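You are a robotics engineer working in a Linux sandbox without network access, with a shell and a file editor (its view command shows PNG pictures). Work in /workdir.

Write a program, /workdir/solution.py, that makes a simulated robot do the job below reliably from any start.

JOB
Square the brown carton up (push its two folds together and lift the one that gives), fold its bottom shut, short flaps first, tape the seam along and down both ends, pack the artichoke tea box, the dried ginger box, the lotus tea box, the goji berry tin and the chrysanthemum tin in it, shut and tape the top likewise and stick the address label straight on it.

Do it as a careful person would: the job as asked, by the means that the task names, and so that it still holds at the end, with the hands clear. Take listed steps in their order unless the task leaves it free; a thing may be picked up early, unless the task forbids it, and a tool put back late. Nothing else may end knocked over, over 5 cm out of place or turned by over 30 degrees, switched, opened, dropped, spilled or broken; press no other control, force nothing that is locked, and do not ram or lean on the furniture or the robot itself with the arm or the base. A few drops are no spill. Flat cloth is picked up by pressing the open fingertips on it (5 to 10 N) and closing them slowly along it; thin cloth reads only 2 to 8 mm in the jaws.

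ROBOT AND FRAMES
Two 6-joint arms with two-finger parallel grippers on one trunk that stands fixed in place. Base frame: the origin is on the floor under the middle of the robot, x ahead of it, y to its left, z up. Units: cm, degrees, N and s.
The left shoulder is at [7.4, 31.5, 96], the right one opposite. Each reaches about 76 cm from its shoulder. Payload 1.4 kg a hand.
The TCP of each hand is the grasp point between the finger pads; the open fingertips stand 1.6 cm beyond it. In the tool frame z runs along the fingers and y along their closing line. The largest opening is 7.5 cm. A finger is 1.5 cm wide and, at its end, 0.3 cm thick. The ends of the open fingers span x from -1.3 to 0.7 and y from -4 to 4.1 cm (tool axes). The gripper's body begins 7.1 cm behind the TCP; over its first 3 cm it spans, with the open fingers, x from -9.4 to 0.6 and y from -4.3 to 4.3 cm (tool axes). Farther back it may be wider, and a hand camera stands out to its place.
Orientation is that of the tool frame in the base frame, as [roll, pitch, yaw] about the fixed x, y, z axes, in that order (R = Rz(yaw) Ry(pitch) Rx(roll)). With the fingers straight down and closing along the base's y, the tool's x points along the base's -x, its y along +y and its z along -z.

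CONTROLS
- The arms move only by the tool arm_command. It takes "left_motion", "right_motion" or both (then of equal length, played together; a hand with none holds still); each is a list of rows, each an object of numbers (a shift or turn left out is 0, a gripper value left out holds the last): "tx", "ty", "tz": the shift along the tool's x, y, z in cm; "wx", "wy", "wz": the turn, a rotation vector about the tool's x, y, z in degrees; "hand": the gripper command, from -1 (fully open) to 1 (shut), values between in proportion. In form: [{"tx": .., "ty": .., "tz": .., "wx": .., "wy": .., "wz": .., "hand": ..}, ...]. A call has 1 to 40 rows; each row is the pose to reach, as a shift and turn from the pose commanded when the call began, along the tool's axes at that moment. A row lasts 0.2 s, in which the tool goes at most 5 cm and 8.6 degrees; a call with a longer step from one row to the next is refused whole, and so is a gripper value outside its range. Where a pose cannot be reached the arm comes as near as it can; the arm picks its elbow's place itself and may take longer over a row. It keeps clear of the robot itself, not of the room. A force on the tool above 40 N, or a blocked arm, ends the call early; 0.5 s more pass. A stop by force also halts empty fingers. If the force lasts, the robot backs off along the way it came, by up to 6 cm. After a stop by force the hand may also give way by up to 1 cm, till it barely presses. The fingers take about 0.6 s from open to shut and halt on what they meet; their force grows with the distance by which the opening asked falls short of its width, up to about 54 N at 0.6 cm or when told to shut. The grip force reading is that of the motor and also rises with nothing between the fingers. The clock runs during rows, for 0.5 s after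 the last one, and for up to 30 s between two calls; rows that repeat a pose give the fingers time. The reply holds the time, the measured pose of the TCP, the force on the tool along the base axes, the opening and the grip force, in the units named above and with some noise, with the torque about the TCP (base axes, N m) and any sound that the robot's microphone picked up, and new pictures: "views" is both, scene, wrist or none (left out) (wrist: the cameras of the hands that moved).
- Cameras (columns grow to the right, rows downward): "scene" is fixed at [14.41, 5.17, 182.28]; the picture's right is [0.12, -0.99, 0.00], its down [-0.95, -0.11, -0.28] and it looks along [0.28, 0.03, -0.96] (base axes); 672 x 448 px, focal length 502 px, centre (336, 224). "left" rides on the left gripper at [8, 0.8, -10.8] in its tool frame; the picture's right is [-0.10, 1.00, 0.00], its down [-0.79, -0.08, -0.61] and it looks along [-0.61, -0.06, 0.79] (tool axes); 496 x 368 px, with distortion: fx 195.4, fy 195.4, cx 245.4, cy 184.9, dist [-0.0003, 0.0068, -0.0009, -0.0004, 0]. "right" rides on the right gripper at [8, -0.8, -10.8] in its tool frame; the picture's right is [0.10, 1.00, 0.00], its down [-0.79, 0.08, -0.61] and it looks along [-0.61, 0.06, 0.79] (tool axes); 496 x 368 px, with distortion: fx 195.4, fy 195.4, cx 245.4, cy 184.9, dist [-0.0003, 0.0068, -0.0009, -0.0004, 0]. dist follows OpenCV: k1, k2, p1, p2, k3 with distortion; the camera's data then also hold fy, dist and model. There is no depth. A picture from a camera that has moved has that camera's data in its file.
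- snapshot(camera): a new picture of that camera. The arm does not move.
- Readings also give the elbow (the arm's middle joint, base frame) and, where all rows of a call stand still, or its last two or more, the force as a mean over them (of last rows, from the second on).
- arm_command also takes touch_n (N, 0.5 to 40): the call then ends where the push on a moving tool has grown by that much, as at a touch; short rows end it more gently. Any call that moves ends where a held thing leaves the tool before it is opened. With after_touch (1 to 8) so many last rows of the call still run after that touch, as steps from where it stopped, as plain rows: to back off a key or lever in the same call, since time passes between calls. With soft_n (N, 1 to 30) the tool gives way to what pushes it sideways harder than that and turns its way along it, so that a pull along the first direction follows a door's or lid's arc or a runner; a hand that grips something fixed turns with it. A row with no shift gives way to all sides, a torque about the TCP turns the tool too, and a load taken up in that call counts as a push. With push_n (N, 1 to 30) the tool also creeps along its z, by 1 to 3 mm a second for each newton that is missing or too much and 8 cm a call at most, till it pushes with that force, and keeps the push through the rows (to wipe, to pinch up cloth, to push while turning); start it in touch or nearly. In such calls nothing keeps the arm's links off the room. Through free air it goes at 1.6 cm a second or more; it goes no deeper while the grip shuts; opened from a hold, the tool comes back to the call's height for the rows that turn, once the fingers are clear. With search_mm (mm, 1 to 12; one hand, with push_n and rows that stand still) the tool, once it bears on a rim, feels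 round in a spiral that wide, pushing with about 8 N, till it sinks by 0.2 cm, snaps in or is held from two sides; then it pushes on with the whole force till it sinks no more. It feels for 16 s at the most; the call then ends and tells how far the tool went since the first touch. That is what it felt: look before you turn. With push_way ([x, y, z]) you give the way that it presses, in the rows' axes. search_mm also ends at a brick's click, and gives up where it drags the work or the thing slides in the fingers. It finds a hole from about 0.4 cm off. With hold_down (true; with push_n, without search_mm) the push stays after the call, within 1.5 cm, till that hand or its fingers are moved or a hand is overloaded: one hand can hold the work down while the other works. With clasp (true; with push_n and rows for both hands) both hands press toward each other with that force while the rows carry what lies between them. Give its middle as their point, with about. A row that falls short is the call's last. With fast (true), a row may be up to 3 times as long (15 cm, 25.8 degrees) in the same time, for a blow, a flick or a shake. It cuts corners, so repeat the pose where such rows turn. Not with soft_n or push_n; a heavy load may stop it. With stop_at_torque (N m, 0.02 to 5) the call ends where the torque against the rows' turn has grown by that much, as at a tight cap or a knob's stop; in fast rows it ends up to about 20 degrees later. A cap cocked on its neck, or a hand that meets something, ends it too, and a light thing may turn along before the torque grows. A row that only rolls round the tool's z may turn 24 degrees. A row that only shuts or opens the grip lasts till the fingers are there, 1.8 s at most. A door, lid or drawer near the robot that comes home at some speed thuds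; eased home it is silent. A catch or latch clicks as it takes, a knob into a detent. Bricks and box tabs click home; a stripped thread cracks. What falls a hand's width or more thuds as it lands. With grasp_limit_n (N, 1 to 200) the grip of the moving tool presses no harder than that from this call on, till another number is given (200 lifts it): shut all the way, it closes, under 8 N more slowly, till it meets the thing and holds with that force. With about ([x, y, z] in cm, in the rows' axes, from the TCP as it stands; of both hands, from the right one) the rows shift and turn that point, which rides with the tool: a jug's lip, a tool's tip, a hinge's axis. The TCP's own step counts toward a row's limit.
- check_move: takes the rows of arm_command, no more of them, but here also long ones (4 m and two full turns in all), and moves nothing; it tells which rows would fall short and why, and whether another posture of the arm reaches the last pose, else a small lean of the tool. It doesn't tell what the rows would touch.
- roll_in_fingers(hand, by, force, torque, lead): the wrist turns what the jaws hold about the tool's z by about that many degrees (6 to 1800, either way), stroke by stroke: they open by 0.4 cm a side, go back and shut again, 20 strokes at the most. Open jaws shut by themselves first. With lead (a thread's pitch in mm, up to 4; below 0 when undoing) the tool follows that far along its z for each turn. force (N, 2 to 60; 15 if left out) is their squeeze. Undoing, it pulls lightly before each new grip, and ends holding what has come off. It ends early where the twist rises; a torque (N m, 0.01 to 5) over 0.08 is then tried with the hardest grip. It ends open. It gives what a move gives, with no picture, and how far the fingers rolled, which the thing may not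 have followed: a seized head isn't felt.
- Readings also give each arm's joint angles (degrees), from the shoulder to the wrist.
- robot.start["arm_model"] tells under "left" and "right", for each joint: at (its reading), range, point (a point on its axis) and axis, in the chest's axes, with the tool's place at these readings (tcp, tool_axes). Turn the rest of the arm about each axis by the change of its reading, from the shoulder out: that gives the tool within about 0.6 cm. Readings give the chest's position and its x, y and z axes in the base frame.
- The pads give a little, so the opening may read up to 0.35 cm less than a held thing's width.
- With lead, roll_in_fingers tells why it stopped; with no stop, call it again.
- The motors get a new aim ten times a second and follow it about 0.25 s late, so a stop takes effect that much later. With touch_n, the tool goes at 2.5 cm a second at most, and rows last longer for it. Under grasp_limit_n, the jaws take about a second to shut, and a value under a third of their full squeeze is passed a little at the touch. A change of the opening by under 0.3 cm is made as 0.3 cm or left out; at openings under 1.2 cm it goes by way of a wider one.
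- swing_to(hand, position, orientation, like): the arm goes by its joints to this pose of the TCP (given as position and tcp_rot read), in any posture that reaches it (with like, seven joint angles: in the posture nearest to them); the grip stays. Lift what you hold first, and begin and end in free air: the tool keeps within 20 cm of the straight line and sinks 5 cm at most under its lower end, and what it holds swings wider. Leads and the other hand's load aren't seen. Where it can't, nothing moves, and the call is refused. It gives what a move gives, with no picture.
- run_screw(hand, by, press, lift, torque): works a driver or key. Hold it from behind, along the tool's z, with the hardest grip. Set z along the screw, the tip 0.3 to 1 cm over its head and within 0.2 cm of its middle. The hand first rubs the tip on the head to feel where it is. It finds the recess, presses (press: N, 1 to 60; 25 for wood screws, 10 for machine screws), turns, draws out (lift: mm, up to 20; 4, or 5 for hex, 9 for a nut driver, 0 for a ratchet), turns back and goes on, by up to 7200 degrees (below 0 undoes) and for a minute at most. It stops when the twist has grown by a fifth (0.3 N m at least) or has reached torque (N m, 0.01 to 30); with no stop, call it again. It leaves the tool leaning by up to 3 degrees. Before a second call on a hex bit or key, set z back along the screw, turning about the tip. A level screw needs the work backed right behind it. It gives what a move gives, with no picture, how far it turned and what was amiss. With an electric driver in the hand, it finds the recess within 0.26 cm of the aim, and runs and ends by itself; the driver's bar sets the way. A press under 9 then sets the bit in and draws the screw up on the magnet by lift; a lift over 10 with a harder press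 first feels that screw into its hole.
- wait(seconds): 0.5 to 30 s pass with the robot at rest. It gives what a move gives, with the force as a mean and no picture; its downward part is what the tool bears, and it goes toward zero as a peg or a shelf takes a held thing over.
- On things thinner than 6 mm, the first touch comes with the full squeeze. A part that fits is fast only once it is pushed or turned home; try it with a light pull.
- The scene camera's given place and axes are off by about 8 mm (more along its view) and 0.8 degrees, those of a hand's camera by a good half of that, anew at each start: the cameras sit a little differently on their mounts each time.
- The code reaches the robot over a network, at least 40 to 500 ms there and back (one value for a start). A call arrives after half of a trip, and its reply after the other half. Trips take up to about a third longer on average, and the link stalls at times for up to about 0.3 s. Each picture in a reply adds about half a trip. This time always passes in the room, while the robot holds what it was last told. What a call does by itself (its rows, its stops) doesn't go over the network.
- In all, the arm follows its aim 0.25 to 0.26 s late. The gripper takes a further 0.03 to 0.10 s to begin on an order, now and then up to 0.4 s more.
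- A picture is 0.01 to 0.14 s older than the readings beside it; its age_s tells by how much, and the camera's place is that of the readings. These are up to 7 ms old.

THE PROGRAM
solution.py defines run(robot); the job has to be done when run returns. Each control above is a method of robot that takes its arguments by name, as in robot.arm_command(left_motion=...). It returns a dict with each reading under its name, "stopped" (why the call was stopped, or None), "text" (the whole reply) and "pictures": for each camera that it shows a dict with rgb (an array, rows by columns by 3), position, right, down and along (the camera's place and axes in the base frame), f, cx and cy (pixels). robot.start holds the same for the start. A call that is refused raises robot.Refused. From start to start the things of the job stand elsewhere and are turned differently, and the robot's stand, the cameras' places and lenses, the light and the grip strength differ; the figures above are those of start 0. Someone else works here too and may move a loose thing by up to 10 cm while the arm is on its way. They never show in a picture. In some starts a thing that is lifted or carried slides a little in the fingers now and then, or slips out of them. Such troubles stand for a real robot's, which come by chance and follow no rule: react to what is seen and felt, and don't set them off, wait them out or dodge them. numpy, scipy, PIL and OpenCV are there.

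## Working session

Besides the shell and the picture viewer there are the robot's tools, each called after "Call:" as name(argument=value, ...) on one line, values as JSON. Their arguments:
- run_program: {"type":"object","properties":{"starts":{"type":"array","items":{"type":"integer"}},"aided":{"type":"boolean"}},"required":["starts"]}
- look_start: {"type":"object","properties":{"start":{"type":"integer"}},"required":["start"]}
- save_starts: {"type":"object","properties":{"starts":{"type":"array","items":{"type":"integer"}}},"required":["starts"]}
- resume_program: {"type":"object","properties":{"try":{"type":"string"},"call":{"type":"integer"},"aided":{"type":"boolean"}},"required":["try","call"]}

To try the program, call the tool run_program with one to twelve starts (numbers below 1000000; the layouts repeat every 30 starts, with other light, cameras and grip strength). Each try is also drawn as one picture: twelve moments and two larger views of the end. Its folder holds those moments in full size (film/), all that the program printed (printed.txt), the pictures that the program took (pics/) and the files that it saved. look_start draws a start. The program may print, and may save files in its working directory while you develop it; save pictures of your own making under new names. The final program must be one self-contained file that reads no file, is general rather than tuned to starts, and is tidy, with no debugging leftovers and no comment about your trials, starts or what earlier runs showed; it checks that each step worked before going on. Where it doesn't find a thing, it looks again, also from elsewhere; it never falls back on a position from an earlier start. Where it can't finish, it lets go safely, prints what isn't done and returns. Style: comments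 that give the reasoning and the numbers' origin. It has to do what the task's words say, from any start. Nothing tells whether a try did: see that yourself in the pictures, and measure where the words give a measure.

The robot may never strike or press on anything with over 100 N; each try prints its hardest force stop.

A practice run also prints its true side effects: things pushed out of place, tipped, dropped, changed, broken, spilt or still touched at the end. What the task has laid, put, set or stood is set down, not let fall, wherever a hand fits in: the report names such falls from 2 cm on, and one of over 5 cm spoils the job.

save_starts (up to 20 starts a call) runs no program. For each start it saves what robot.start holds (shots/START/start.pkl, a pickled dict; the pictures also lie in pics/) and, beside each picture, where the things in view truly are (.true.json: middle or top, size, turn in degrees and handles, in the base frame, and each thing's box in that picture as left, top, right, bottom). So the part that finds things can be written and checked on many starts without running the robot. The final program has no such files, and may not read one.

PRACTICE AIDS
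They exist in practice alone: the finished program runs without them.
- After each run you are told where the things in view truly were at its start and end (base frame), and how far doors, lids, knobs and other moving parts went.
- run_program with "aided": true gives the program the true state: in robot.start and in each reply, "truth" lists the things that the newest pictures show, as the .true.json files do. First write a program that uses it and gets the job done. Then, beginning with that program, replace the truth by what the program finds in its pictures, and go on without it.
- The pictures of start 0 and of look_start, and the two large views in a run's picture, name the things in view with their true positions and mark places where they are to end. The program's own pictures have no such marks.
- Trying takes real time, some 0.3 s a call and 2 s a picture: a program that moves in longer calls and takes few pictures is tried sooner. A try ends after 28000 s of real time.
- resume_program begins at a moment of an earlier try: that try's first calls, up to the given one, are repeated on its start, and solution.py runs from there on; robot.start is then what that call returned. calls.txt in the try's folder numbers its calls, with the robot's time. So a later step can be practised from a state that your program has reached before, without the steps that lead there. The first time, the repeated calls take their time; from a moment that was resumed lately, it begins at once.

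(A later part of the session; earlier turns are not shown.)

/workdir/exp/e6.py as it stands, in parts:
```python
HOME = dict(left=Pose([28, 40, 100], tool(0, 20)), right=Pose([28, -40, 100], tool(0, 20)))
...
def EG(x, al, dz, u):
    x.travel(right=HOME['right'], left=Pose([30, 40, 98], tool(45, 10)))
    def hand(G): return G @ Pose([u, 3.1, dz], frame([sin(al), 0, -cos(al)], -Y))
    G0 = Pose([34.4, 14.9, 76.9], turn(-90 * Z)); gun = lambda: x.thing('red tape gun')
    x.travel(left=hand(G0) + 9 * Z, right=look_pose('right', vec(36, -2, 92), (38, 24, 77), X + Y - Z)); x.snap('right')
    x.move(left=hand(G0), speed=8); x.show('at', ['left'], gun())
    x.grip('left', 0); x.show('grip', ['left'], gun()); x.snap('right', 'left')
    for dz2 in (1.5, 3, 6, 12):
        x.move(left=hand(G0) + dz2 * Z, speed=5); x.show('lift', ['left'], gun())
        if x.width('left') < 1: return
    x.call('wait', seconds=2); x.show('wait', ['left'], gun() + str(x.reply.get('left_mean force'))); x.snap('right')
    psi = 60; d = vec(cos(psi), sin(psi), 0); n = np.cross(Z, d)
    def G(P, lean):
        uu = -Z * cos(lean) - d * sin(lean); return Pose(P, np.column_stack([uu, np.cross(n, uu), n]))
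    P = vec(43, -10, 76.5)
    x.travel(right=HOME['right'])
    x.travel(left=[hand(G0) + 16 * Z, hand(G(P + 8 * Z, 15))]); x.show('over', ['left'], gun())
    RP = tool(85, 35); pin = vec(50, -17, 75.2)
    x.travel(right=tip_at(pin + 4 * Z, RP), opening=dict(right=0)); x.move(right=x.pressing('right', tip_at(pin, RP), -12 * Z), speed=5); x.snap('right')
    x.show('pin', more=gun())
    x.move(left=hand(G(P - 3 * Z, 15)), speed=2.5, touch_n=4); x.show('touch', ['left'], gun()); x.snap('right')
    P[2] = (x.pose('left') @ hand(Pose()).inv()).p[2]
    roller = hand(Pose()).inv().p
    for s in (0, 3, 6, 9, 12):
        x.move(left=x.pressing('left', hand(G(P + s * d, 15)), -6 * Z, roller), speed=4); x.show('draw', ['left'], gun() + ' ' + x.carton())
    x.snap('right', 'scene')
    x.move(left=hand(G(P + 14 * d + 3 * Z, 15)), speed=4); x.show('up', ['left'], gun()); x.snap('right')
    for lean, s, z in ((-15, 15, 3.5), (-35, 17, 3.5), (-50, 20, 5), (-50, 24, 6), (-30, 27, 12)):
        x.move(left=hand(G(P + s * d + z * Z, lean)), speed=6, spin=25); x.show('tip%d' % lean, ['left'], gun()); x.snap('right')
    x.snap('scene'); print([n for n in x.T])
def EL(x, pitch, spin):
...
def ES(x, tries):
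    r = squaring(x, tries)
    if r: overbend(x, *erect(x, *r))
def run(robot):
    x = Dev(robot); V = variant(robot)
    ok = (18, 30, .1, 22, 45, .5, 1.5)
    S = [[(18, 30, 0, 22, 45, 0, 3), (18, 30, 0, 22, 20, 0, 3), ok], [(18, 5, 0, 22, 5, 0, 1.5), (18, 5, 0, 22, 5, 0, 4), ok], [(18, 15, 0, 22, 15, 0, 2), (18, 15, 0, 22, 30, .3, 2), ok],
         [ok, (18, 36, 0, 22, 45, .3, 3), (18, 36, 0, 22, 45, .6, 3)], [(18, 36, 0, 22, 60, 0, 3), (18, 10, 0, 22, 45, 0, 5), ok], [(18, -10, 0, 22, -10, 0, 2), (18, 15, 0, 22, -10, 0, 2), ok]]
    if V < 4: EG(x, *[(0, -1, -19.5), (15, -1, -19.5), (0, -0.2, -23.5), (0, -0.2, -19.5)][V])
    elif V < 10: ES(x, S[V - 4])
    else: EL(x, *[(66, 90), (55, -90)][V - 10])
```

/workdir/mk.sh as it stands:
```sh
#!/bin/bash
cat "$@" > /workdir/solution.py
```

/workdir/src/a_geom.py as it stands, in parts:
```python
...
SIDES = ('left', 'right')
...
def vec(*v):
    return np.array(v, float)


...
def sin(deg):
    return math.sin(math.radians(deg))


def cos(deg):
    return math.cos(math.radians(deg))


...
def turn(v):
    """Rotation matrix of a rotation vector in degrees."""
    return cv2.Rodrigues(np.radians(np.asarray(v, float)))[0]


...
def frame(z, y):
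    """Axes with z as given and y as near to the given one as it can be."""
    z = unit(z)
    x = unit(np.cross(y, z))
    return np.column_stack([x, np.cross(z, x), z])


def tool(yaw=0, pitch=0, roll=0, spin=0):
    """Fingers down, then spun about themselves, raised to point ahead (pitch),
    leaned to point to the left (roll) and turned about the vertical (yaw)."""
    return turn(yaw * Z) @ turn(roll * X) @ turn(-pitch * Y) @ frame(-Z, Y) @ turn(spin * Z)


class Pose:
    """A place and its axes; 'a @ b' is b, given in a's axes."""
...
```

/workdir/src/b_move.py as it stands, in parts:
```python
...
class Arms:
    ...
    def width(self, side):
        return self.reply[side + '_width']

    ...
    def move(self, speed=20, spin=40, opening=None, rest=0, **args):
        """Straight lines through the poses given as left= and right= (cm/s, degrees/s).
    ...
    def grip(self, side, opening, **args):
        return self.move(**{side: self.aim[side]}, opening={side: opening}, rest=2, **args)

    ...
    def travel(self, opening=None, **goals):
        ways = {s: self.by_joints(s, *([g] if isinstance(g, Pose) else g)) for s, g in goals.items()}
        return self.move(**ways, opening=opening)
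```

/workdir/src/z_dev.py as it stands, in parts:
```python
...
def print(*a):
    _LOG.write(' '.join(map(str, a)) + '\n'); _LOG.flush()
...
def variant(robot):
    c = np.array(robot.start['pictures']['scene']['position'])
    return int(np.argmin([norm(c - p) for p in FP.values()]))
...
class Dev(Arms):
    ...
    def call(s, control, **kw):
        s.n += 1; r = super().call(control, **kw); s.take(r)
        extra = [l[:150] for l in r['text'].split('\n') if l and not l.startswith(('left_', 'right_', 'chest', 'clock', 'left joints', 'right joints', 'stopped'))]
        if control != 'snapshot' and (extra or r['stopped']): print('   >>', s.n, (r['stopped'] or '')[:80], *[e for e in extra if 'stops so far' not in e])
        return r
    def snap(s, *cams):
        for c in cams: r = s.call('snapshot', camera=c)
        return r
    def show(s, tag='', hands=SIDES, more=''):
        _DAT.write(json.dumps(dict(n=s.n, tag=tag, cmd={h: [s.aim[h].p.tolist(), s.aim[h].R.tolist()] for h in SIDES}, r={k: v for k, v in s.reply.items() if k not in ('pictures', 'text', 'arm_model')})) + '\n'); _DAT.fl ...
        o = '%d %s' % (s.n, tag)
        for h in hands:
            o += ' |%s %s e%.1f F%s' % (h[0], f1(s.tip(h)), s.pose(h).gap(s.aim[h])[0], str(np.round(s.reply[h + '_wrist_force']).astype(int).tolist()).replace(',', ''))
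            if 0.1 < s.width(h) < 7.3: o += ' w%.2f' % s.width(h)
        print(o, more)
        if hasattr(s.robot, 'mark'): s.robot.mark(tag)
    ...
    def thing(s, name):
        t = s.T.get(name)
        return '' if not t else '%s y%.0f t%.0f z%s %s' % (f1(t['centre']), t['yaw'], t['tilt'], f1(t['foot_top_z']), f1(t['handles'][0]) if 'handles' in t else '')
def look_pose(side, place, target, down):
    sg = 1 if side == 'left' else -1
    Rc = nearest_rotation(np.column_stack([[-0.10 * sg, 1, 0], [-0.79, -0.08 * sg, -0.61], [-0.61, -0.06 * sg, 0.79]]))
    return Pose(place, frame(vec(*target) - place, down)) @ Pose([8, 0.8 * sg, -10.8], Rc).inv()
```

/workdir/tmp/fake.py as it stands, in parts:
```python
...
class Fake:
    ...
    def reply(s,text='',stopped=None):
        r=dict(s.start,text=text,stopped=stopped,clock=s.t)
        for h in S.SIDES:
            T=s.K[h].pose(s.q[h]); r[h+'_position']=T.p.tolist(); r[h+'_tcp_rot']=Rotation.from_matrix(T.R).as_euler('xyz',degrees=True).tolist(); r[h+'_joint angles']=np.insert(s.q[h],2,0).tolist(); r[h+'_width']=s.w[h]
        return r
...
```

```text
truly, parts that move: brown carton right bottom flap turns from 90 (shut) to 0 (open) degrees: -0 at the start, -0 to -0 on the way, -0 at the end; brown carton back bottom flap turns from 90 (shut) to 0 (open) degrees: 0 at the start, 0 to 0 on the way, 0 at the end; brown carton back wall turns from 90 (shut) to 0 (open) degrees: 178 at the start, 178 to 178 on the way, 178 at the end; brown carton back top flap turns from 90 (shut) to 0 (open) degrees: 0 at the start, 0 to 0 on the way, 0 at the end; brown carton left bottom flap turns from 90 (shut) to 0 (open) degrees: 0 at the start, 0 to 0 on the way, 0 at the end; brown carton left wall turns from 90 (shut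) to 0 (open) degrees: 2 at the start, 2 to 2 on the way, 2 at the end; brown carton front bottom flap turns from 90 (shut) to 0 (open) degrees: 0 at the start, 0 to 0 on the way, 0 at the end; brown carton front top flap turns from 90 (shut) to 0 (open) degrees: 0 at the start, 0 to 0 on the way, 0 at the end
Traceback (most recent call last):
  File "solution.py", line 387, in run
    else: EL(x, *[(66, 90), (55, -90)][V - 10])
          ~~^^^^^^^^^^^^^^^^^^^^^^^^^^^^^^^^^^^
  File "solution.py", line 365, in EL
    x.move(right=Pose(E + 0.2 * X, R), speed=5); x.show('at', ['right'], lab()); x.snap('right', 'left')
                                                 ~~~~~~^^^^^^^^^^^^^^^^^^^^^^^^
  File "solution.py", line 281, in show
    if hasattr(s.robot, 'mark'): s.robot.mark(tag)
                                 ~~~~~~~~~~~~^^^^^
TypeError: Robot.__getattr__.<locals>.call() takes 0 positional arguments but 1 was given

start 359: the program crashed; ended at 11 s after 7 calls; force stops 0; side effects: none; picture: runs/009_start359/film.png
truly, at the start (base frame, cm): brown carton middle [46.8, 1.0, 74.2], turned -90.0 degrees; artichoke tea box middle [65.0, 31.5, 76.8], turned -90.0 degrees; brown carton inside top [42.3, 1.0, 81.8], turned -90.0 degrees; dried ginger box middle [57.6, 31.5, 76.8], turned -90.0 degrees; lotus tea box middle [50.2, 31.5, 76.8], turned -90.0 degrees; goji berry tin middle [62.8, 20.7, 76.8], turned -90.0 degrees; chrysanthemum tin middle [52.8, 20.7, 76.8], turned -90.0 degrees; address label middle [57.7, -31.5, 81.5], turned -90.0 degrees; brown carton front bottom flap middle [37.9, 1.0, 74.2], turned to 0.0 degrees (shut 90.0, open 0.0); brown carton left bottom flap middle [38.3, 4.5, 74.8], turned to 0.0 degrees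 (shut 90.0, open 0.0); brown carton back bottom flap middle [37.9, -14.0, 75.1], turned to 0.0 degrees (shut 90.0, open 0.0); brown carton left wall middle [46.8, 4.5, 74.8], turned to 2.0 degrees (shut 90.0, open 0.0); brown carton back wall middle [46.8, -14.0, 75.1], turned to 178.0 degrees (shut 90.0, open 0.0); brown carton left top flap middle [55.3, 4.5, 74.8], turned to 0.0 degrees (shut 90.0, open 0.0); brown carton front top flap middle [55.7, 1.0, 74.2], turned to 0.0 degrees (shut 90.0, open 0.0); red tape gun middle [39.3, 29.0, 76.9], turned -90.0 degrees
truly, at the end (base frame, cm): artichoke tea box middle [65.0, 31.5, 76.8], turned -90.0 degrees; brown carton inside top [42.3, 1.0, 81.8], turned -90.0 degrees; dried ginger box middle [57.6, 31.5, 76.8], turned -90.0 degrees; lotus tea box middle [50.2, 31.5, 76.8], turned -90.0 degrees; goji berry tin middle [62.8, 20.7, 76.8], turned -90.0 degrees; chrysanthemum tin middle [52.8, 20.7, 76.8], turned -90.0 degrees; address label middle [57.7, -31.5, 81.5], turned -90.0 degrees; label feeder middle [60.3, -31.5, 77.7], turned -90.0 degrees; brown carton back wall middle [46.8, -14.0, 75.1], turned to 178.0 degrees (shut 90.0, open 0.0); brown carton left wall middle [46.8, 4.5, 74.8], turned to 2.0 degrees (shut 90.0, open 0.0); brown carton right wall middle [46.8, -17.5, 74.4], turned to 2.0 degrees (shut 90.0, open 0.0); brown carton back top flap middle [55.7, -14.0, 75.1], turned to 0.0 degrees (shut 90.0, open 0.0); brown carton back bottom flap middle [37.9, -14.0, 75.1], turned to 0.0 degrees (shut 90.0, open 0.0); brown carton front top flap middle [55.7, 1.0, 74.2], turned to 0.0 degrees (shut 90.0, open 0.0); brown carton front bottom flap middle [37.9, 1.0, 74.2], turned to 0.0 degrees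 (shut 90.0, open 0.0); brown carton left top flap middle [55.3, 4.5, 74.8], turned to 0.0 degrees (shut 90.0, open 0.0)
truly, parts that move: brown carton front bottom flap turns from 90 (shut) to 0 (open) degrees: 0 at the start, 0 to 0 on the way, 0 at the end; brown carton left bottom flap turns from 90 (shut) to 0 (open) degrees: 0 at the start, 0 to 0 on the way, 0 at the end; brown carton back bottom flap turns from 90 (shut) to 0 (open) degrees: 0 at the start, 0 to 0 on the way, 0 at the end; brown carton left wall turns from 90 (shut) to 0 (open) degrees: 2 at the start, 2 to 2 on the way, 2 at the end; brown carton back wall turns from 90 (shut) to 0 (open) degrees: 178 at the start, 178 to 178 on the way, 178 at the end; brown carton left top flap turns from 90 (shut) to 0 (open) degrees: 0 at the start, 0 to 0 on the way, 0 at the end; brown carton front top flap turns from 90 (shut) to 0 (open) degrees: 0 at the start, 0 to 0 on the way, 0 at the end; brown carton back top flap turns from 90 (shut) to 0 (open) degrees: 0 at the start, 0 to 0 on the way, 0 at the end
Traceback (most recent call last):
  File "solution.py", line 387, in run
    else: EL(x, *[(66, 90), (55, -90)][V - 10])
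          ~~^^^^^^^^^^^^^^^^^^^^^^^^^^^^^^^^^^^
  File "solution.py", line 365, in EL
    x.move(right=Pose(E + 0.2 * X, R), speed=5); x.show('at', ['right'], lab()); x.snap('right', 'left')
                                                 ~~~~~~^^^^^^^^^^^^^^^^^^^^^^^^
  File "solution.py", line 281, in show
    if hasattr(s.robot, 'mark'): s.robot.mark(tag)
                                 ~~~~~~~~~~~~^^^^^
TypeError: Robot.__getattr__.<locals>.call() takes 0 positional arguments but 1 was given
```

```bash
cd /workdir
python3 - <<'E'
s=open('src/z_dev.py').read()
s=s.replace("hasattr(s.robot, 'mark')","hasattr(type(s.robot), 'mark')")
s+='''def run(robot):
    try: main(robot)
    except Exception:
        import traceback; print(traceback.format_exc()[-900:])
        if hasattr(type(robot), 'mark'): raise
'''
open('src/z_dev.py','w').write(s)
s=open('exp/e6.py').read()
a=s.index("def EG("); b=s.index("    psi = 60;")
s=s[:a]+'''def EG(x, grips):
    x.travel(right=HOME['right'], left=Pose([30, 40, 98], tool(45, 10)))
    gun = lambda: x.thing('red tape gun')
    x.travel(right=look_pose('right', vec(36, -2, 92), (38, 24, 77), X + Y - Z)); x.snap('right')
    for k, (al, dz, u) in enumerate(grips):
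        hand = lambda G: G @ Pose([u, 3.1, dz], frame([sin(al), 0, -cos(al)], -Y))
        t = x.T['red tape gun']; G0 = Pose(t['centre'], turn(t['yaw'] * Z)) @ Pose([14.1, -4.9, 0]); print('GRIP', al, dz, u)
        x.travel(left=hand(G0) + 9 * Z, opening=dict(left=5))
        x.move(left=hand(G0), speed=8); x.grip('left', 0); x.show('grip', ['left'], gun())
        for dz2 in (2, 5, 9):
            x.move(left=hand(G0) + dz2 * Z, speed=5); x.show('lift', ['left'], gun())
            if x.width('left') < 1: break
            if dz2 == 5: x.snap('right')
        if x.width('left') < 1: continue
        x.call('wait', seconds=2); x.show('wait', ['left'], gun() + str(x.reply.get('left_mean force')))
        if k == len(grips) - 1: break
        x.move(left=hand(G0), speed=6); x.grip('left', 5); x.move(left=hand(G0) + 9 * Z)
    if x.width('left') < 1: return
'''+s[b:]
a=s.index("def run(")
s=s[:a]+'''def main(robot):
    x = Dev(robot); V = variant(robot)
    ok = (18, 30, .1, 22, 45, .5, 1.5)
    S = [[(18, 30, 0, 22, 45, 0, 3), (18, 30, 0, 22, 20, 0, 3), (18, 36, 0, 22, 60, 0, 3), (18, 10, 0, 22, 45, 0, 5), ok], [(18, 5, 0, 22, 5, 0, 1.5), (18, 15, 0, 22, 15, 0, 2), (18, -10, 0, 22, -10, 0, 2), (18, 15, 0, 22, 30, .3, 2), ok],
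         [ok, (18, 36, 0, 22, 45, .3, 3), (18, 36, 0, 22, 45, .6, 3), ok]]
    if V < 2: EG(x, [[(0, -0.2, -19.5), (0, -1, -23.5), (0, -1, -19.5)], [(30, -1, -19.5), (0, -1, -18), (15, -1, -19.5)]][V])
    elif V < 5: ES(x, S[V - 2])
    else: EL(x, 66, 90)
    x.travel(**{h: x.aim[h] + 10 * Z for h in SIDES if x.width(h) < 1})
'''
s=s.replace("    x.travel(**{h: x.aim[h] + 10 * Z for h in SIDES if x.width(h) < 1})\n","")
open('exp/e6.py','w').write(s)
E
./mk.sh src/a_geom.py src/b_move.py src/z_dev.py exp/e6.py; python3 tmp/fake.py 29,59,89,119,149,179
```

```text
== 29 t=93 calls 60
>> 37  CLEAR right table=-0.5 <38 pin |l (46.>
== 59 t=94 calls 60
>> 37  CLEAR right table=-0.5 <38 pin |l (45.>
== 89 t=80 calls 52
== 119 t=77 calls 52
== 149 t=61 calls 42
== 179 t=27 calls 33
>> 15  CLEAR right plate=1.7 <15 pull |r (43>
```

Call:
run_program(starts=[29,59,89,119,149,179], aided=true)

```text
start 29: the program ran to its end; ended at 88 s after 60 calls; force stops 0; side effects: hp box back is still touched; hp gun is still touched; picture: runs/010_start29/film.png
truly, at the start (base frame, cm): brown carton middle [46.8, 1.0, 74.2], turned -90.0 degrees; artichoke tea box middle [65.0, 31.5, 76.8], turned -90.0 degrees; brown carton inside top [42.3, 1.0, 81.8], turned -90.0 degrees; dried ginger box middle [57.6, 31.5, 76.8], turned -90.0 degrees; lotus tea box middle [50.2, 31.5, 76.8], turned -90.0 degrees; goji berry tin middle [62.8, 20.7, 76.8], turned -90.0 degrees; chrysanthemum tin middle [52.8, 20.7, 76.8], turned -90.0 degrees; address label middle [57.7, -31.5, 81.5], turned -90.0 degrees; brown carton right bottom flap middle [38.3, -17.5, 74.4], turned to -0.0 degrees (shut 90.0, open 0.0); brown carton back bottom flap middle [37.9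, -14.0, 75.1], turned to 0.0 degrees (shut 90.0, open 0.0); label feeder middle [60.3, -31.5, 77.7], turned -90.0 degrees; red tape gun middle [39.3, 29.0, 76.9], turned -90.0 degrees; brown carton back wall middle [46.8, -14.0, 75.1], turned to 178.0 degrees (shut 90.0, open 0.0); water cooler cool paddle middle [64.3, 59.5, 80.1], turned to -0.0 degrees (shut 0.0, open 22.0); water cooler cold paddle middle [64.3, 70.5, 80.1], turned to -0.0 degrees (shut 0.0, open 22.0); brown carton back top flap middle [55.7, -14.0, 75.1], turned to 0.0 degrees (shut 90.0, open 0.0)
truly, at the end (base frame, cm): brown carton middle [46.9, 1.0, 74.2], turned -90.0 degrees; artichoke tea box middle [65.0, 31.5, 76.8], turned -90.0 degrees; brown carton inside top [42.4, 1.0, 81.9], turned -90.0 degrees; dried ginger box middle [57.6, 31.5, 76.8], turned -90.0 degrees; lotus tea box middle [50.2, 31.5, 76.8], turned -90.0 degrees; goji berry tin middle [62.8, 20.7, 76.8], turned -90.0 degrees; chrysanthemum tin middle [52.8, 20.7, 76.8], turned -90.0 degrees; address label middle [57.7, -31.5, 81.5], turned -90.0 degrees; brown carton right wall middle [46.8, -17.5, 74.4], turned to 2.0 degrees (shut 90.0, open 0.0); brown carton back wall middle [46.8, -14.0, 75.1], turned to 178.0 degrees (shut 90.0, open 0.0); brown carton right top flap middle [55.3, -17.5, 74.4], turned to 0.0 degrees (shut 90.0, open 0.0); red tape gun middle [50.2, 4.1, 93.7], turned 74.0 degrees; brown carton back top flap middle [55.7, -14.0, 75.1], turned to -0.0 degrees (shut 90.0, open 0.0); brown carton right bottom flap middle [38.3, -17.4, 74.4], turned to 0.0 degrees (shut 90.0, open 0.0); brown carton back bottom flap middle [37.9, -13.9, 75.1], turned to 0.0 degrees (shut 90.0, open 0.0); label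 feeder middle [60.3, -31.5, 77.7], turned -90.0 degrees
truly, parts that move: brown carton right bottom flap turns from 90 (shut) to 0 (open) degrees: -0 at the start, -0 to -0 on the way, 0 at the end; brown carton back bottom flap turns from 90 (shut) to 0 (open) degrees: 0 at the start, 0 to 0 on the way, 0 at the end; brown carton back wall turns from 90 (shut) to 0 (open) degrees: 178 at the start, 178 to 178 on the way, 178 at the end; water cooler cool paddle turns from 0 (shut) to 22 (open) degrees: -0 at the start, -0 to -0 on the way, -0 at the end; water cooler cold paddle turns from 0 (shut) to 22 (open) degrees: -0 at the start, -0 to -0 on the way, -0 at the end; brown carton back top flap turns from 90 (shut) to 0 (open) degrees: 0 at the start, 0 to 0 on the way, -0 at the end; brown carton left bottom flap turns from 90 (shut) to 0 (open) degrees: 0 at the start, 0 to 0.4 on the way, 0.4 at the end; brown carton front bottom flap turns from 90 (shut) to 0 (open) degrees: 0 at the start, 0 to 0 on the way, 0 at the end

start 59: the program ran to its end; ended at 100 s after 60 calls; force stops 0; side effects: hp box back is still touched; hp gun is still touched; picture: runs/010_start59/film.png
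truly, at the start (base frame, cm): brown carton middle [46.8, 1.0, 74.2], turned -90.0 degrees; artichoke tea box middle [65.0, 31.5, 76.8], turned -90.0 degrees; brown carton inside top [42.3, 1.0, 81.8], turned -90.0 degrees; dried ginger box middle [57.6, 31.5, 76.8], turned -90.0 degrees; lotus tea box middle [50.2, 31.5, 76.8], turned -90.0 degrees; goji berry tin middle [62.8, 20.7, 76.8], turned -90.0 degrees; chrysanthemum tin middle [52.8, 20.7, 76.8], turned -90.0 degrees; address label middle [57.7, -31.5, 81.5], turned -90.0 degrees; brown carton front bottom flap middle [37.9, 1.0, 74.2], turned to 0.0 degrees (shut 90.0, open 0.0); brown carton left bottom flap middle [38.3, 4.5, 74.8], turned to 0.0 degrees (shut 90.0, open 0.0); brown carton back bottom flap middle [37.9, -14.0, 75.1], turned to 0.0 degrees (shut 90.0, open 0.0); brown carton left wall middle [46.8, 4.5, 74.8], turned to 2.0 degrees (shut 90.0, open 0.0); brown carton back wall middle [46.8, -14.0, 75.1], turned to 178.0 degrees (shut 90.0, open 0.0); brown carton left top flap middle [55.3, 4.5, 74.8], turned to 0.0 degrees (shut 90.0, open 0.0); brown carton front top flap middle [55.7, 1.0, 74.2], turned to 0.0 degrees (shut 90.0, open 0.0); red tape gun middle [39.3, 29.0, 76.9], turned -90.0 degrees
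truly, at the end (base frame, cm): brown carton middle [46.8, 1.0, 74.2], turned -90.0 degrees; artichoke tea box middle [65.0, 31.5, 76.8], turned -90.0 degrees; brown carton inside top [42.4, 1.0, 81.9], turned -90.0 degrees; dried ginger box middle [57.6, 31.5, 76.8], turned -90.0 degrees; lotus tea box middle [50.2, 31.5, 76.8], turned -90.0 degrees; goji berry tin middle [62.8, 20.7, 76.8], turned -90.0 degrees; chrysanthemum tin middle [52.8, 20.7, 76.8], turned -90.0 degrees; address label middle [57.7, -31.5, 81.5], turned -90.0 degrees; brown carton right wall middle [46.8, -17.5, 74.4], turned to 2.0 degrees (shut 90.0, open 0.0); brown carton back wall middle [46.8, -14.0, 75.1], turned to 178.0 degrees (shut 90.0, open 0.0); brown carton right top flap middle [55.3, -17.5, 74.4], turned to 0.0 degrees (shut 90.0, open 0.0); red tape gun middle [49.4, 3.9, 94.1], turned 74.0 degrees; brown carton back top flap middle [55.7, -14.0, 75.1], turned to 0.0 degrees (shut 90.0, open 0.0); brown carton right bottom flap middle [38.3, -17.5, 74.4], turned to 0.0 degrees (shut 90.0, open 0.0); brown carton back bottom flap middle [37.9, -14.0, 75.1], turned to 0.0 degrees (shut 90.0, open 0.0); label feeder middle [60.3, -31.5, 77.7], turned -90.0 degrees
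truly, parts that move: brown carton front bottom flap turns from 90 (shut) to 0 (open) degrees: 0 at the start, 0 to 0 on the way, 0 at the end; brown carton left bottom flap turns from 90 (shut) to 0 (open) degrees: 0 at the start, 0 to 0 on the way, 0 at the end; brown carton back bottom flap turns from 90 (shut) to 0 (open) degrees: 0 at the start, 0 to 0 on the way, 0 at the end; brown carton left wall turns from 90 (shut) to 0 (open) degrees: 2 at the start, 2 to 2 on the way, 2 at the end; brown carton back wall turns from 90 (shut) to 0 (open) degrees: 178 at the start, 178 to 178 on the way, 178 at the end; brown carton left top flap turns from 90 (shut) to 0 (open) degrees: 0 at the start, 0 to 0 on the way, 0 at the end; brown carton front top flap turns from 90 (shut) to 0 (open) degrees: 0 at the start, 0 to 0 on the way, 0 at the end; water cooler cool paddle turns from 0 (shut) to 22 (open) degrees: -0 at the start, -0 to -0 on the way, -0 at the end

start 89: the program ran to its end; ended at 88 s after 52 calls; force stops 0; side effects: none; picture: runs/010_start89/film.png
truly, at the start (base frame, cm): brown carton middle [46.8, 1.0, 74.2], turned -90.0 degrees; artichoke tea box middle [65.0, 31.5, 76.8], turned -90.0 degrees; brown carton inside top [42.3, 1.0, 81.8], turned -90.0 degrees; dried ginger box middle [57.6, 31.5, 76.8], turned -90.0 degrees; lotus tea box middle [50.2, 31.5, 76.8], turned -90.0 degrees; goji berry tin middle [62.8, 20.7, 76.8], turned -90.0 degrees; chrysanthemum tin middle [52.8, 20.7, 76.8], turned -90.0 degrees; address label middle [57.7, -31.5, 81.5], turned -90.0 degrees; brown carton front bottom flap middle [37.9, 1.0, 74.2], turned to 0.0 degrees (shut 90.0, open 0.0); brown carton left bottom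 flap middle [38.3, 4.5, 74.8], turned to 0.0 degrees (shut 90.0, open 0.0); brown carton back bottom flap middle [37.9, -14.0, 75.1], turned to 0.0 degrees (shut 90.0, open 0.0); brown carton left wall middle [46.8, 4.5, 74.8], turned to 2.0 degrees (shut 90.0, open 0.0); brown carton back wall middle [46.8, -14.0, 75.1], turned to 178.0 degrees (shut 90.0, open 0.0); red tape gun middle [39.3, 29.0, 76.9], turned -90.0 degrees; brown carton left top flap middle [55.3, 4.5, 74.8], turned to 0.0 degrees (shut 90.0, open 0.0); brown carton front top flap middle [55.7, 1.0, 74.2], turned to 0.0 degrees (shut 90.0, open 0.0)
truly, at the end (base frame, cm): brown carton middle [43.8, 10.0, 74.2], turned -96.0 degrees; artichoke tea box middle [65.9, 33.4, 76.8], turned -97.0 degrees; brown carton inside top [39.4, 10.5, 81.8], turned -96.0 degrees; dried ginger box middle [58.6, 34.3, 76.8], turned -97.0 degrees; lotus tea box middle [51.3, 35.2, 76.8], turned -97.0 degrees; goji berry tin middle [62.4, 23.0, 76.8], turned -97.0 degrees; chrysanthemum tin middle [52.5, 24.2, 76.8], turned -97.0 degrees; address label middle [57.7, -31.5, 81.5], turned -90.0 degrees; red tape gun middle [40.2, 32.2, 76.9], turned -115.0 degrees; brown carton left wall middle [44.2, 13.5, 74.8], turned to 2.0 degrees (shut 90.0, open 0.0); brown carton left bottom flap middle [35.7, 14.4, 74.8], turned to 0.3 degrees (shut 90.0, open 0.0); brown carton right wall middle [41.8, -8.4, 74.4], turned to 2.0 degrees (shut 90.0, open 0.0); brown carton right top flap middle [50.3, -9.3, 74.4], turned to -0.0 degrees (shut 90.0, open 0.0); brown carton back wall middle [42.2, -4.9, 75.1], turned to 178.0 degrees (shut 90.0, open 0.0); brown carton front bottom flap middle [35.0, 10.9, 74.2], turned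 to 0.0 degrees (shut 90.0, open 0.0); brown carton left top flap middle [52.6, 12.6, 74.8], turned to 0.3 degrees (shut 90.0, open 0.0)
truly, parts that move: brown carton front bottom flap turns from 90 (shut) to 0 (open) degrees: 0 at the start, -0.1 to 0 on the way, 0 at the end; brown carton left bottom flap turns from 90 (shut) to 0 (open) degrees: 0 at the start, 0 to 0.4 on the way, 0.3 at the end; brown carton back bottom flap turns from 90 (shut) to 0 (open) degrees: 0 at the start, 0 to 0.4 on the way, 0.4 at the end; brown carton left wall turns from 90 (shut) to 0 (open) degrees: 2 at the start, 2 to 2 on the way, 2 at the end; brown carton back wall turns from 90 (shut) to 0 (open) degrees: 178 at the start, 178 to 178 on the way, 178 at the end; brown carton left top flap turns from 90 (shut) to 0 (open) degrees: 0 at the start, 0 to 0.3 on the way, 0.3 at the end; brown carton front top flap turns from 90 (shut) to 0 (open) degrees: 0 at the start, 0 to 0 on the way, 0 at the end; brown carton back top flap turns from 90 (shut) to 0 (open) degrees: 0 at the start, 0 to 0.4 on the way, 0.4 at the end

start 119: the program ran to its end; ended at 47 s after 32 calls; force stops 0; side effects: none; picture: runs/010_start119/film.png
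truly, at the start (base frame, cm): artichoke tea box middle [65.0, 31.5, 76.8], turned -90.0 degrees; brown carton inside top [42.3, 1.0, 81.8], turned -90.0 degrees; dried ginger box middle [57.6, 31.5, 76.8], turned -90.0 degrees; lotus tea box middle [50.2, 31.5, 76.8], turned -90.0 degrees; goji berry tin middle [62.8, 20.7, 76.8], turned -90.0 degrees; chrysanthemum tin middle [52.8, 20.7, 76.8], turned -90.0 degrees; address label middle [57.7, -31.5, 81.5], turned -90.0 degrees; red tape gun middle [39.3, 29.0, 76.9], turned -90.0 degrees; brown carton left bottom flap middle [38.3, 4.5, 74.8], turned to 0.0 degrees (shut 90.0, open 0.0); brown carton right bottom flap middle [38.3, -17.5, 74.4], turned to -0.0 degrees (shut 90.0, open 0.0); brown carton front bottom flap middle [37.9, 1.0, 74.2], turned to 0.0 degrees (shut 90.0, open 0.0); brown carton left wall middle [46.8, 4.5, 74.8], turned to 2.0 degrees (shut 90.0, open 0.0); brown carton back bottom flap middle [37.9, -14.0, 75.1], turned to 0.0 degrees (shut 90.0, open 0.0); herb order board middle [57.8, 26.5, 74.4], turned -90.0 degrees; label feeder middle [60.3, -31.5, 77.7], turned -90.0 degrees; brown carton back wall middle [46.8, -14.0, 75.1], turned to 178.0 degrees (shut 90.0, open 0.0)
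truly, at the end (base frame, cm): artichoke tea box middle [65.0, 31.5, 76.8], turned -90.0 degrees; brown carton inside top [42.3, 3.5, 84.5], turned -90.0 degrees; dried ginger box middle [57.6, 31.5, 76.8], turned -90.0 degrees; lotus tea box middle [50.2, 31.5, 76.8], turned -90.0 degrees; goji berry tin middle [62.8, 20.7, 76.8], turned -90.0 degrees; chrysanthemum tin middle [52.8, 20.7, 76.8], turned -90.0 degrees; address label middle [57.7, -31.5, 81.5], turned -90.0 degrees; brown carton right wall middle [46.7, -12.3, 76.5], turned to 33.8 degrees (shut 90.0, open 0.0); brown carton back wall middle [46.7, -8.8, 82.2], turned to 146.2 degrees (shut 90.0, open 0.0); brown carton right bottom flap middle [38.2, -12.2, 76.5], turned to 0.0 degrees (shut 90.0, open 0.0); label feeder middle [60.3, -31.5, 77.7], turned -90.0 degrees; brown carton back bottom flap middle [37.8, -8.7, 82.2], turned to 0.1 degrees (shut 90.0, open 0.0); brown carton right top flap middle [55.2, -12.3, 76.5], turned to 0.2 degrees (shut 90.0, open 0.0); brown carton back top flap middle [55.6, -8.8, 82.2], turned to 0.1 degrees (shut 90.0, open 0.0); red tape gun middle [39.3, 29.1, 76.9], turned -90.0 degrees; brown carton front bottom flap middle [37.9, 5.6, 77.2], turned to 1.3 degrees (shut 90.0, open 0.0)
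truly, parts that move: brown carton left bottom flap turns from 90 (shut) to 0 (open) degrees: 0 at the start, 0 to 0.1 on the way, 0.1 at the end; brown carton right bottom flap turns from 90 (shut) to 0 (open) degrees: -0 at the start, -0.1 to -0 on the way, 0 at the end; brown carton front bottom flap turns from 90 (shut) to 0 (open) degrees: 0 at the start, 0 to 1.3 on the way, 1.3 at the end; brown carton left wall turns from 90 (shut) to 0 (open) degrees: 2 at the start, 2 to 90.1 on the way, 33.8 at the end; brown carton back bottom flap turns from 90 (shut) to 0 (open) degrees: 0 at the start, 0 to 0.1 on the way, 0.1 at the end; brown carton back wall turns from 90 (shut) to 0 (open) degrees: 178 at the start, 89.9 to 178 on the way, 146.2 at the end; brown carton left top flap turns from 90 (shut) to 0 (open) degrees: 0 at the start, 0 to 0 on the way, 0 at the end; brown carton back top flap turns from 90 (shut) to 0 (open) degrees: 0 at the start, 0 to 0.1 on the way, 0.1 at the end

start 149: the program ran to its end; ended at 65 s after 42 calls; force stops 0; side effects: none; picture: runs/010_start149/film.png
truly, at the start (base frame, cm): brown carton middle [46.8, 1.0, 74.2], turned -90.0 degrees; artichoke tea box middle [65.0, 31.5, 76.8], turned -90.0 degrees; brown carton inside top [42.3, 1.0, 81.8], turned -90.0 degrees; dried ginger box middle [57.6, 31.5, 76.8], turned -90.0 degrees; lotus tea box middle [50.2, 31.5, 76.8], turned -90.0 degrees; goji berry tin middle [62.8, 20.7, 76.8], turned -90.0 degrees; chrysanthemum tin middle [52.8, 20.7, 76.8], turned -90.0 degrees; address label middle [57.7, -31.5, 81.5], turned -90.0 degrees; brown carton front bottom flap middle [37.9, 1.0, 74.2], turned to 0.0 degrees (shut 90.0, open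 0.0); brown carton left bottom flap middle [38.3, 4.5, 74.8], turned to 0.0 degrees (shut 90.0, open 0.0); brown carton back bottom flap middle [37.9, -14.0, 75.1], turned to 0.0 degrees (shut 90.0, open 0.0); brown carton left wall middle [46.8, 4.5, 74.8], turned to 2.0 degrees (shut 90.0, open 0.0); brown carton back wall middle [46.8, -14.0, 75.1], turned to 178.0 degrees (shut 90.0, open 0.0); brown carton left top flap middle [55.3, 4.5, 74.8], turned to 0.0 degrees (shut 90.0, open 0.0); brown carton front top flap middle [55.7, 1.0, 74.2], turned to 0.0 degrees (shut 90.0, open 0.0); red tape gun middle [39.3, 29.0, 76.9], turned -90.0 degrees
truly, at the end (base frame, cm): brown carton middle [47.8, 4.3, 74.2], turned -95.0 degrees; artichoke tea box middle [65.0, 31.5, 76.8], turned -90.0 degrees; brown carton inside top [43.3, 4.7, 81.8], turned -95.0 degrees; dried ginger box middle [57.6, 31.5, 76.8], turned -90.0 degrees; lotus tea box middle [50.2, 31.5, 76.8], turned -90.0 degrees; goji berry tin middle [62.8, 20.7, 76.8], turned -90.0 degrees; chrysanthemum tin middle [52.8, 20.7, 76.8], turned -90.0 degrees; address label middle [57.7, -31.5, 81.5], turned -90.0 degrees; red tape gun middle [39.4, 29.1, 76.9], turned -90.0 degrees; brown carton left wall middle [48.1, 7.8, 74.8], turned to 2.0 degrees (shut 90.0, open 0.0); brown carton right wall middle [46.1, -14.2, 74.4], turned to 2.0 degrees (shut 90.0, open 0.0); brown carton left bottom flap middle [39.6, 8.5, 74.8], turned to 0.0 degrees (shut 90.0, open 0.0); brown carton right top flap middle [54.6, -14.9, 74.4], turned to -0.0 degrees (shut 90.0, open 0.0); brown carton back wall middle [46.4, -10.7, 75.1], turned to 178.0 degrees (shut 90.0, open 0.0); brown carton right bottom flap middle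 [37.7, -13.4, 74.4], turned to -0.0 degrees (shut 90.0, open 0.0); brown carton front bottom flap middle [38.9, 5.1, 74.2], turned to 0.0 degrees (shut 90.0, open 0.0)
truly, parts that move: brown carton front bottom flap turns from 90 (shut) to 0 (open) degrees: 0 at the start, 0 to 0 on the way, 0 at the end; brown carton left bottom flap turns from 90 (shut) to 0 (open) degrees: 0 at the start, 0 to 0 on the way, 0 at the end; brown carton back bottom flap turns from 90 (shut) to 0 (open) degrees: 0 at the start, 0 to 0 on the way, 0 at the end; brown carton left wall turns from 90 (shut) to 0 (open) degrees: 2 at the start, 2 to 2 on the way, 2 at the end; brown carton back wall turns from 90 (shut) to 0 (open) degrees: 178 at the start, 178 to 178 on the way, 178 at the end; brown carton left top flap turns from 90 (shut) to 0 (open) degrees: 0 at the start, 0 to 0 on the way, 0 at the end; brown carton front top flap turns from 90 (shut) to 0 (open) degrees: 0 at the start, 0 to 0 on the way, 0 at the end; brown carton back top flap turns from 90 (shut) to 0 (open) degrees: 0 at the start, 0 to 0 on the way, 0 at the end

start 179: the program ran to its end; ended at 32 s after 33 calls; force stops 0; side effects: none; picture: runs/010_start179/film.png
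truly, at the start (base frame, cm): brown carton middle [46.8, 1.0, 74.2], turned -90.0 degrees; artichoke tea box middle [65.0, 31.5, 76.8], turned -90.0 degrees; brown carton inside top [42.3, 1.0, 81.8], turned -90.0 degrees; dried ginger box middle [57.6, 31.5, 76.8], turned -90.0 degrees; lotus tea box middle [50.2, 31.5, 76.8], turned -90.0 degrees; goji berry tin middle [62.8, 20.7, 76.8], turned -90.0 degrees; chrysanthemum tin middle [52.8, 20.7, 76.8], turned -90.0 degrees; address label middle [57.7, -31.5, 81.5], turned -90.0 degrees; brown carton right bottom flap middle [38.3, -17.5, 74.4], turned to -0.0 degrees (shut 90.0, open 0.0); red tape gun middle [39.3, 29.0, 76.9], turned -90.0 degrees; brown carton back bottom flap middle [37.9, -14.0, 75.1], turned to 0.0 degrees (shut 90.0, open 0.0); label feeder middle [60.3, -31.5, 77.7], turned -90.0 degrees; brown carton back wall middle [46.8, -14.0, 75.1], turned to 178.0 degrees (shut 90.0, open 0.0)
truly, at the end (base frame, cm): artichoke tea box middle [65.0, 31.5, 76.8], turned -90.0 degrees; brown carton inside top [35.1, -2.6, 81.8], turned -81.0 degrees; dried ginger box middle [57.6, 31.5, 76.8], turned -90.0 degrees; lotus tea box middle [50.2, 31.5, 76.8], turned -90.0 degrees; goji berry tin middle [62.8, 20.7, 76.8], turned -90.0 degrees; chrysanthemum tin middle [52.8, 20.7, 76.8], turned -90.0 degrees; address label middle [46.7, -20.4, 76.4], turned -65.0 degrees; brown carton back wall middle [41.8, -16.8, 75.1], turned to 178.0 degrees (shut 90.0, open 0.0); brown carton back bottom flap middle [33.0, -18.1, 75.1], turned to 0.0 degrees (shut 90.0, open 0.0); brown carton back top flap middle [50.6, -15.4, 75.1], turned to 0.0 degrees (shut 90.0, open 0.0); brown carton front top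 flap middle [48.3, -0.6, 74.2], turned to 0.0 degrees (shut 90.0, open 0.0); brown carton left top flap middle [47.4, 2.8, 74.8], turned to 0.0 degrees (shut 90.0, open 0.0); brown carton left wall middle [39.0, 1.5, 74.8], turned to 2.0 degrees (shut 90.0, open 0.0); brown carton front bottom flap middle [30.8, -3.2, 74.2], turned to 0.0 degrees (shut 90.0, open 0.0); brown carton left bottom flap middle [30.6, 0.3, 74.8], turned to 0.0 degrees (shut 90.0, open 0.0); label feeder middle [60.3, -31.5, 77.7], turned -90.0 degrees
truly, parts that move: brown carton right bottom flap turns from 90 (shut) to 0 (open) degrees: -0 at the start, -0 to -0 on the way, -0 at the end; brown carton back bottom flap turns from 90 (shut) to 0 (open) degrees: 0 at the start, 0 to 0 on the way, 0 at the end; brown carton back wall turns from 90 (shut) to 0 (open) degrees: 178 at the start, 178 to 178 on the way, 178 at the end; brown carton left bottom flap turns from 90 (shut) to 0 (open) degrees: 0 at the start, 0 to 0 on the way, 0 at the end; brown carton left wall turns from 90 (shut) to 0 (open) degrees: 2 at the start, 2 to 2 on the way, 2 at the end; brown carton back top flap turns from 90 (shut) to 0 (open) degrees: 0 at the start, 0 to 0 on the way, 0 at the end; brown carton front bottom flap turns from 90 (shut) to 0 (open) degrees: 0 at the start, 0 to 0 on the way, 0 at the end; brown carton front top flap turns from 90 (shut) to 0 (open) degrees: 0 at the start, 0 to 0 on the way, 0 at the end
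```

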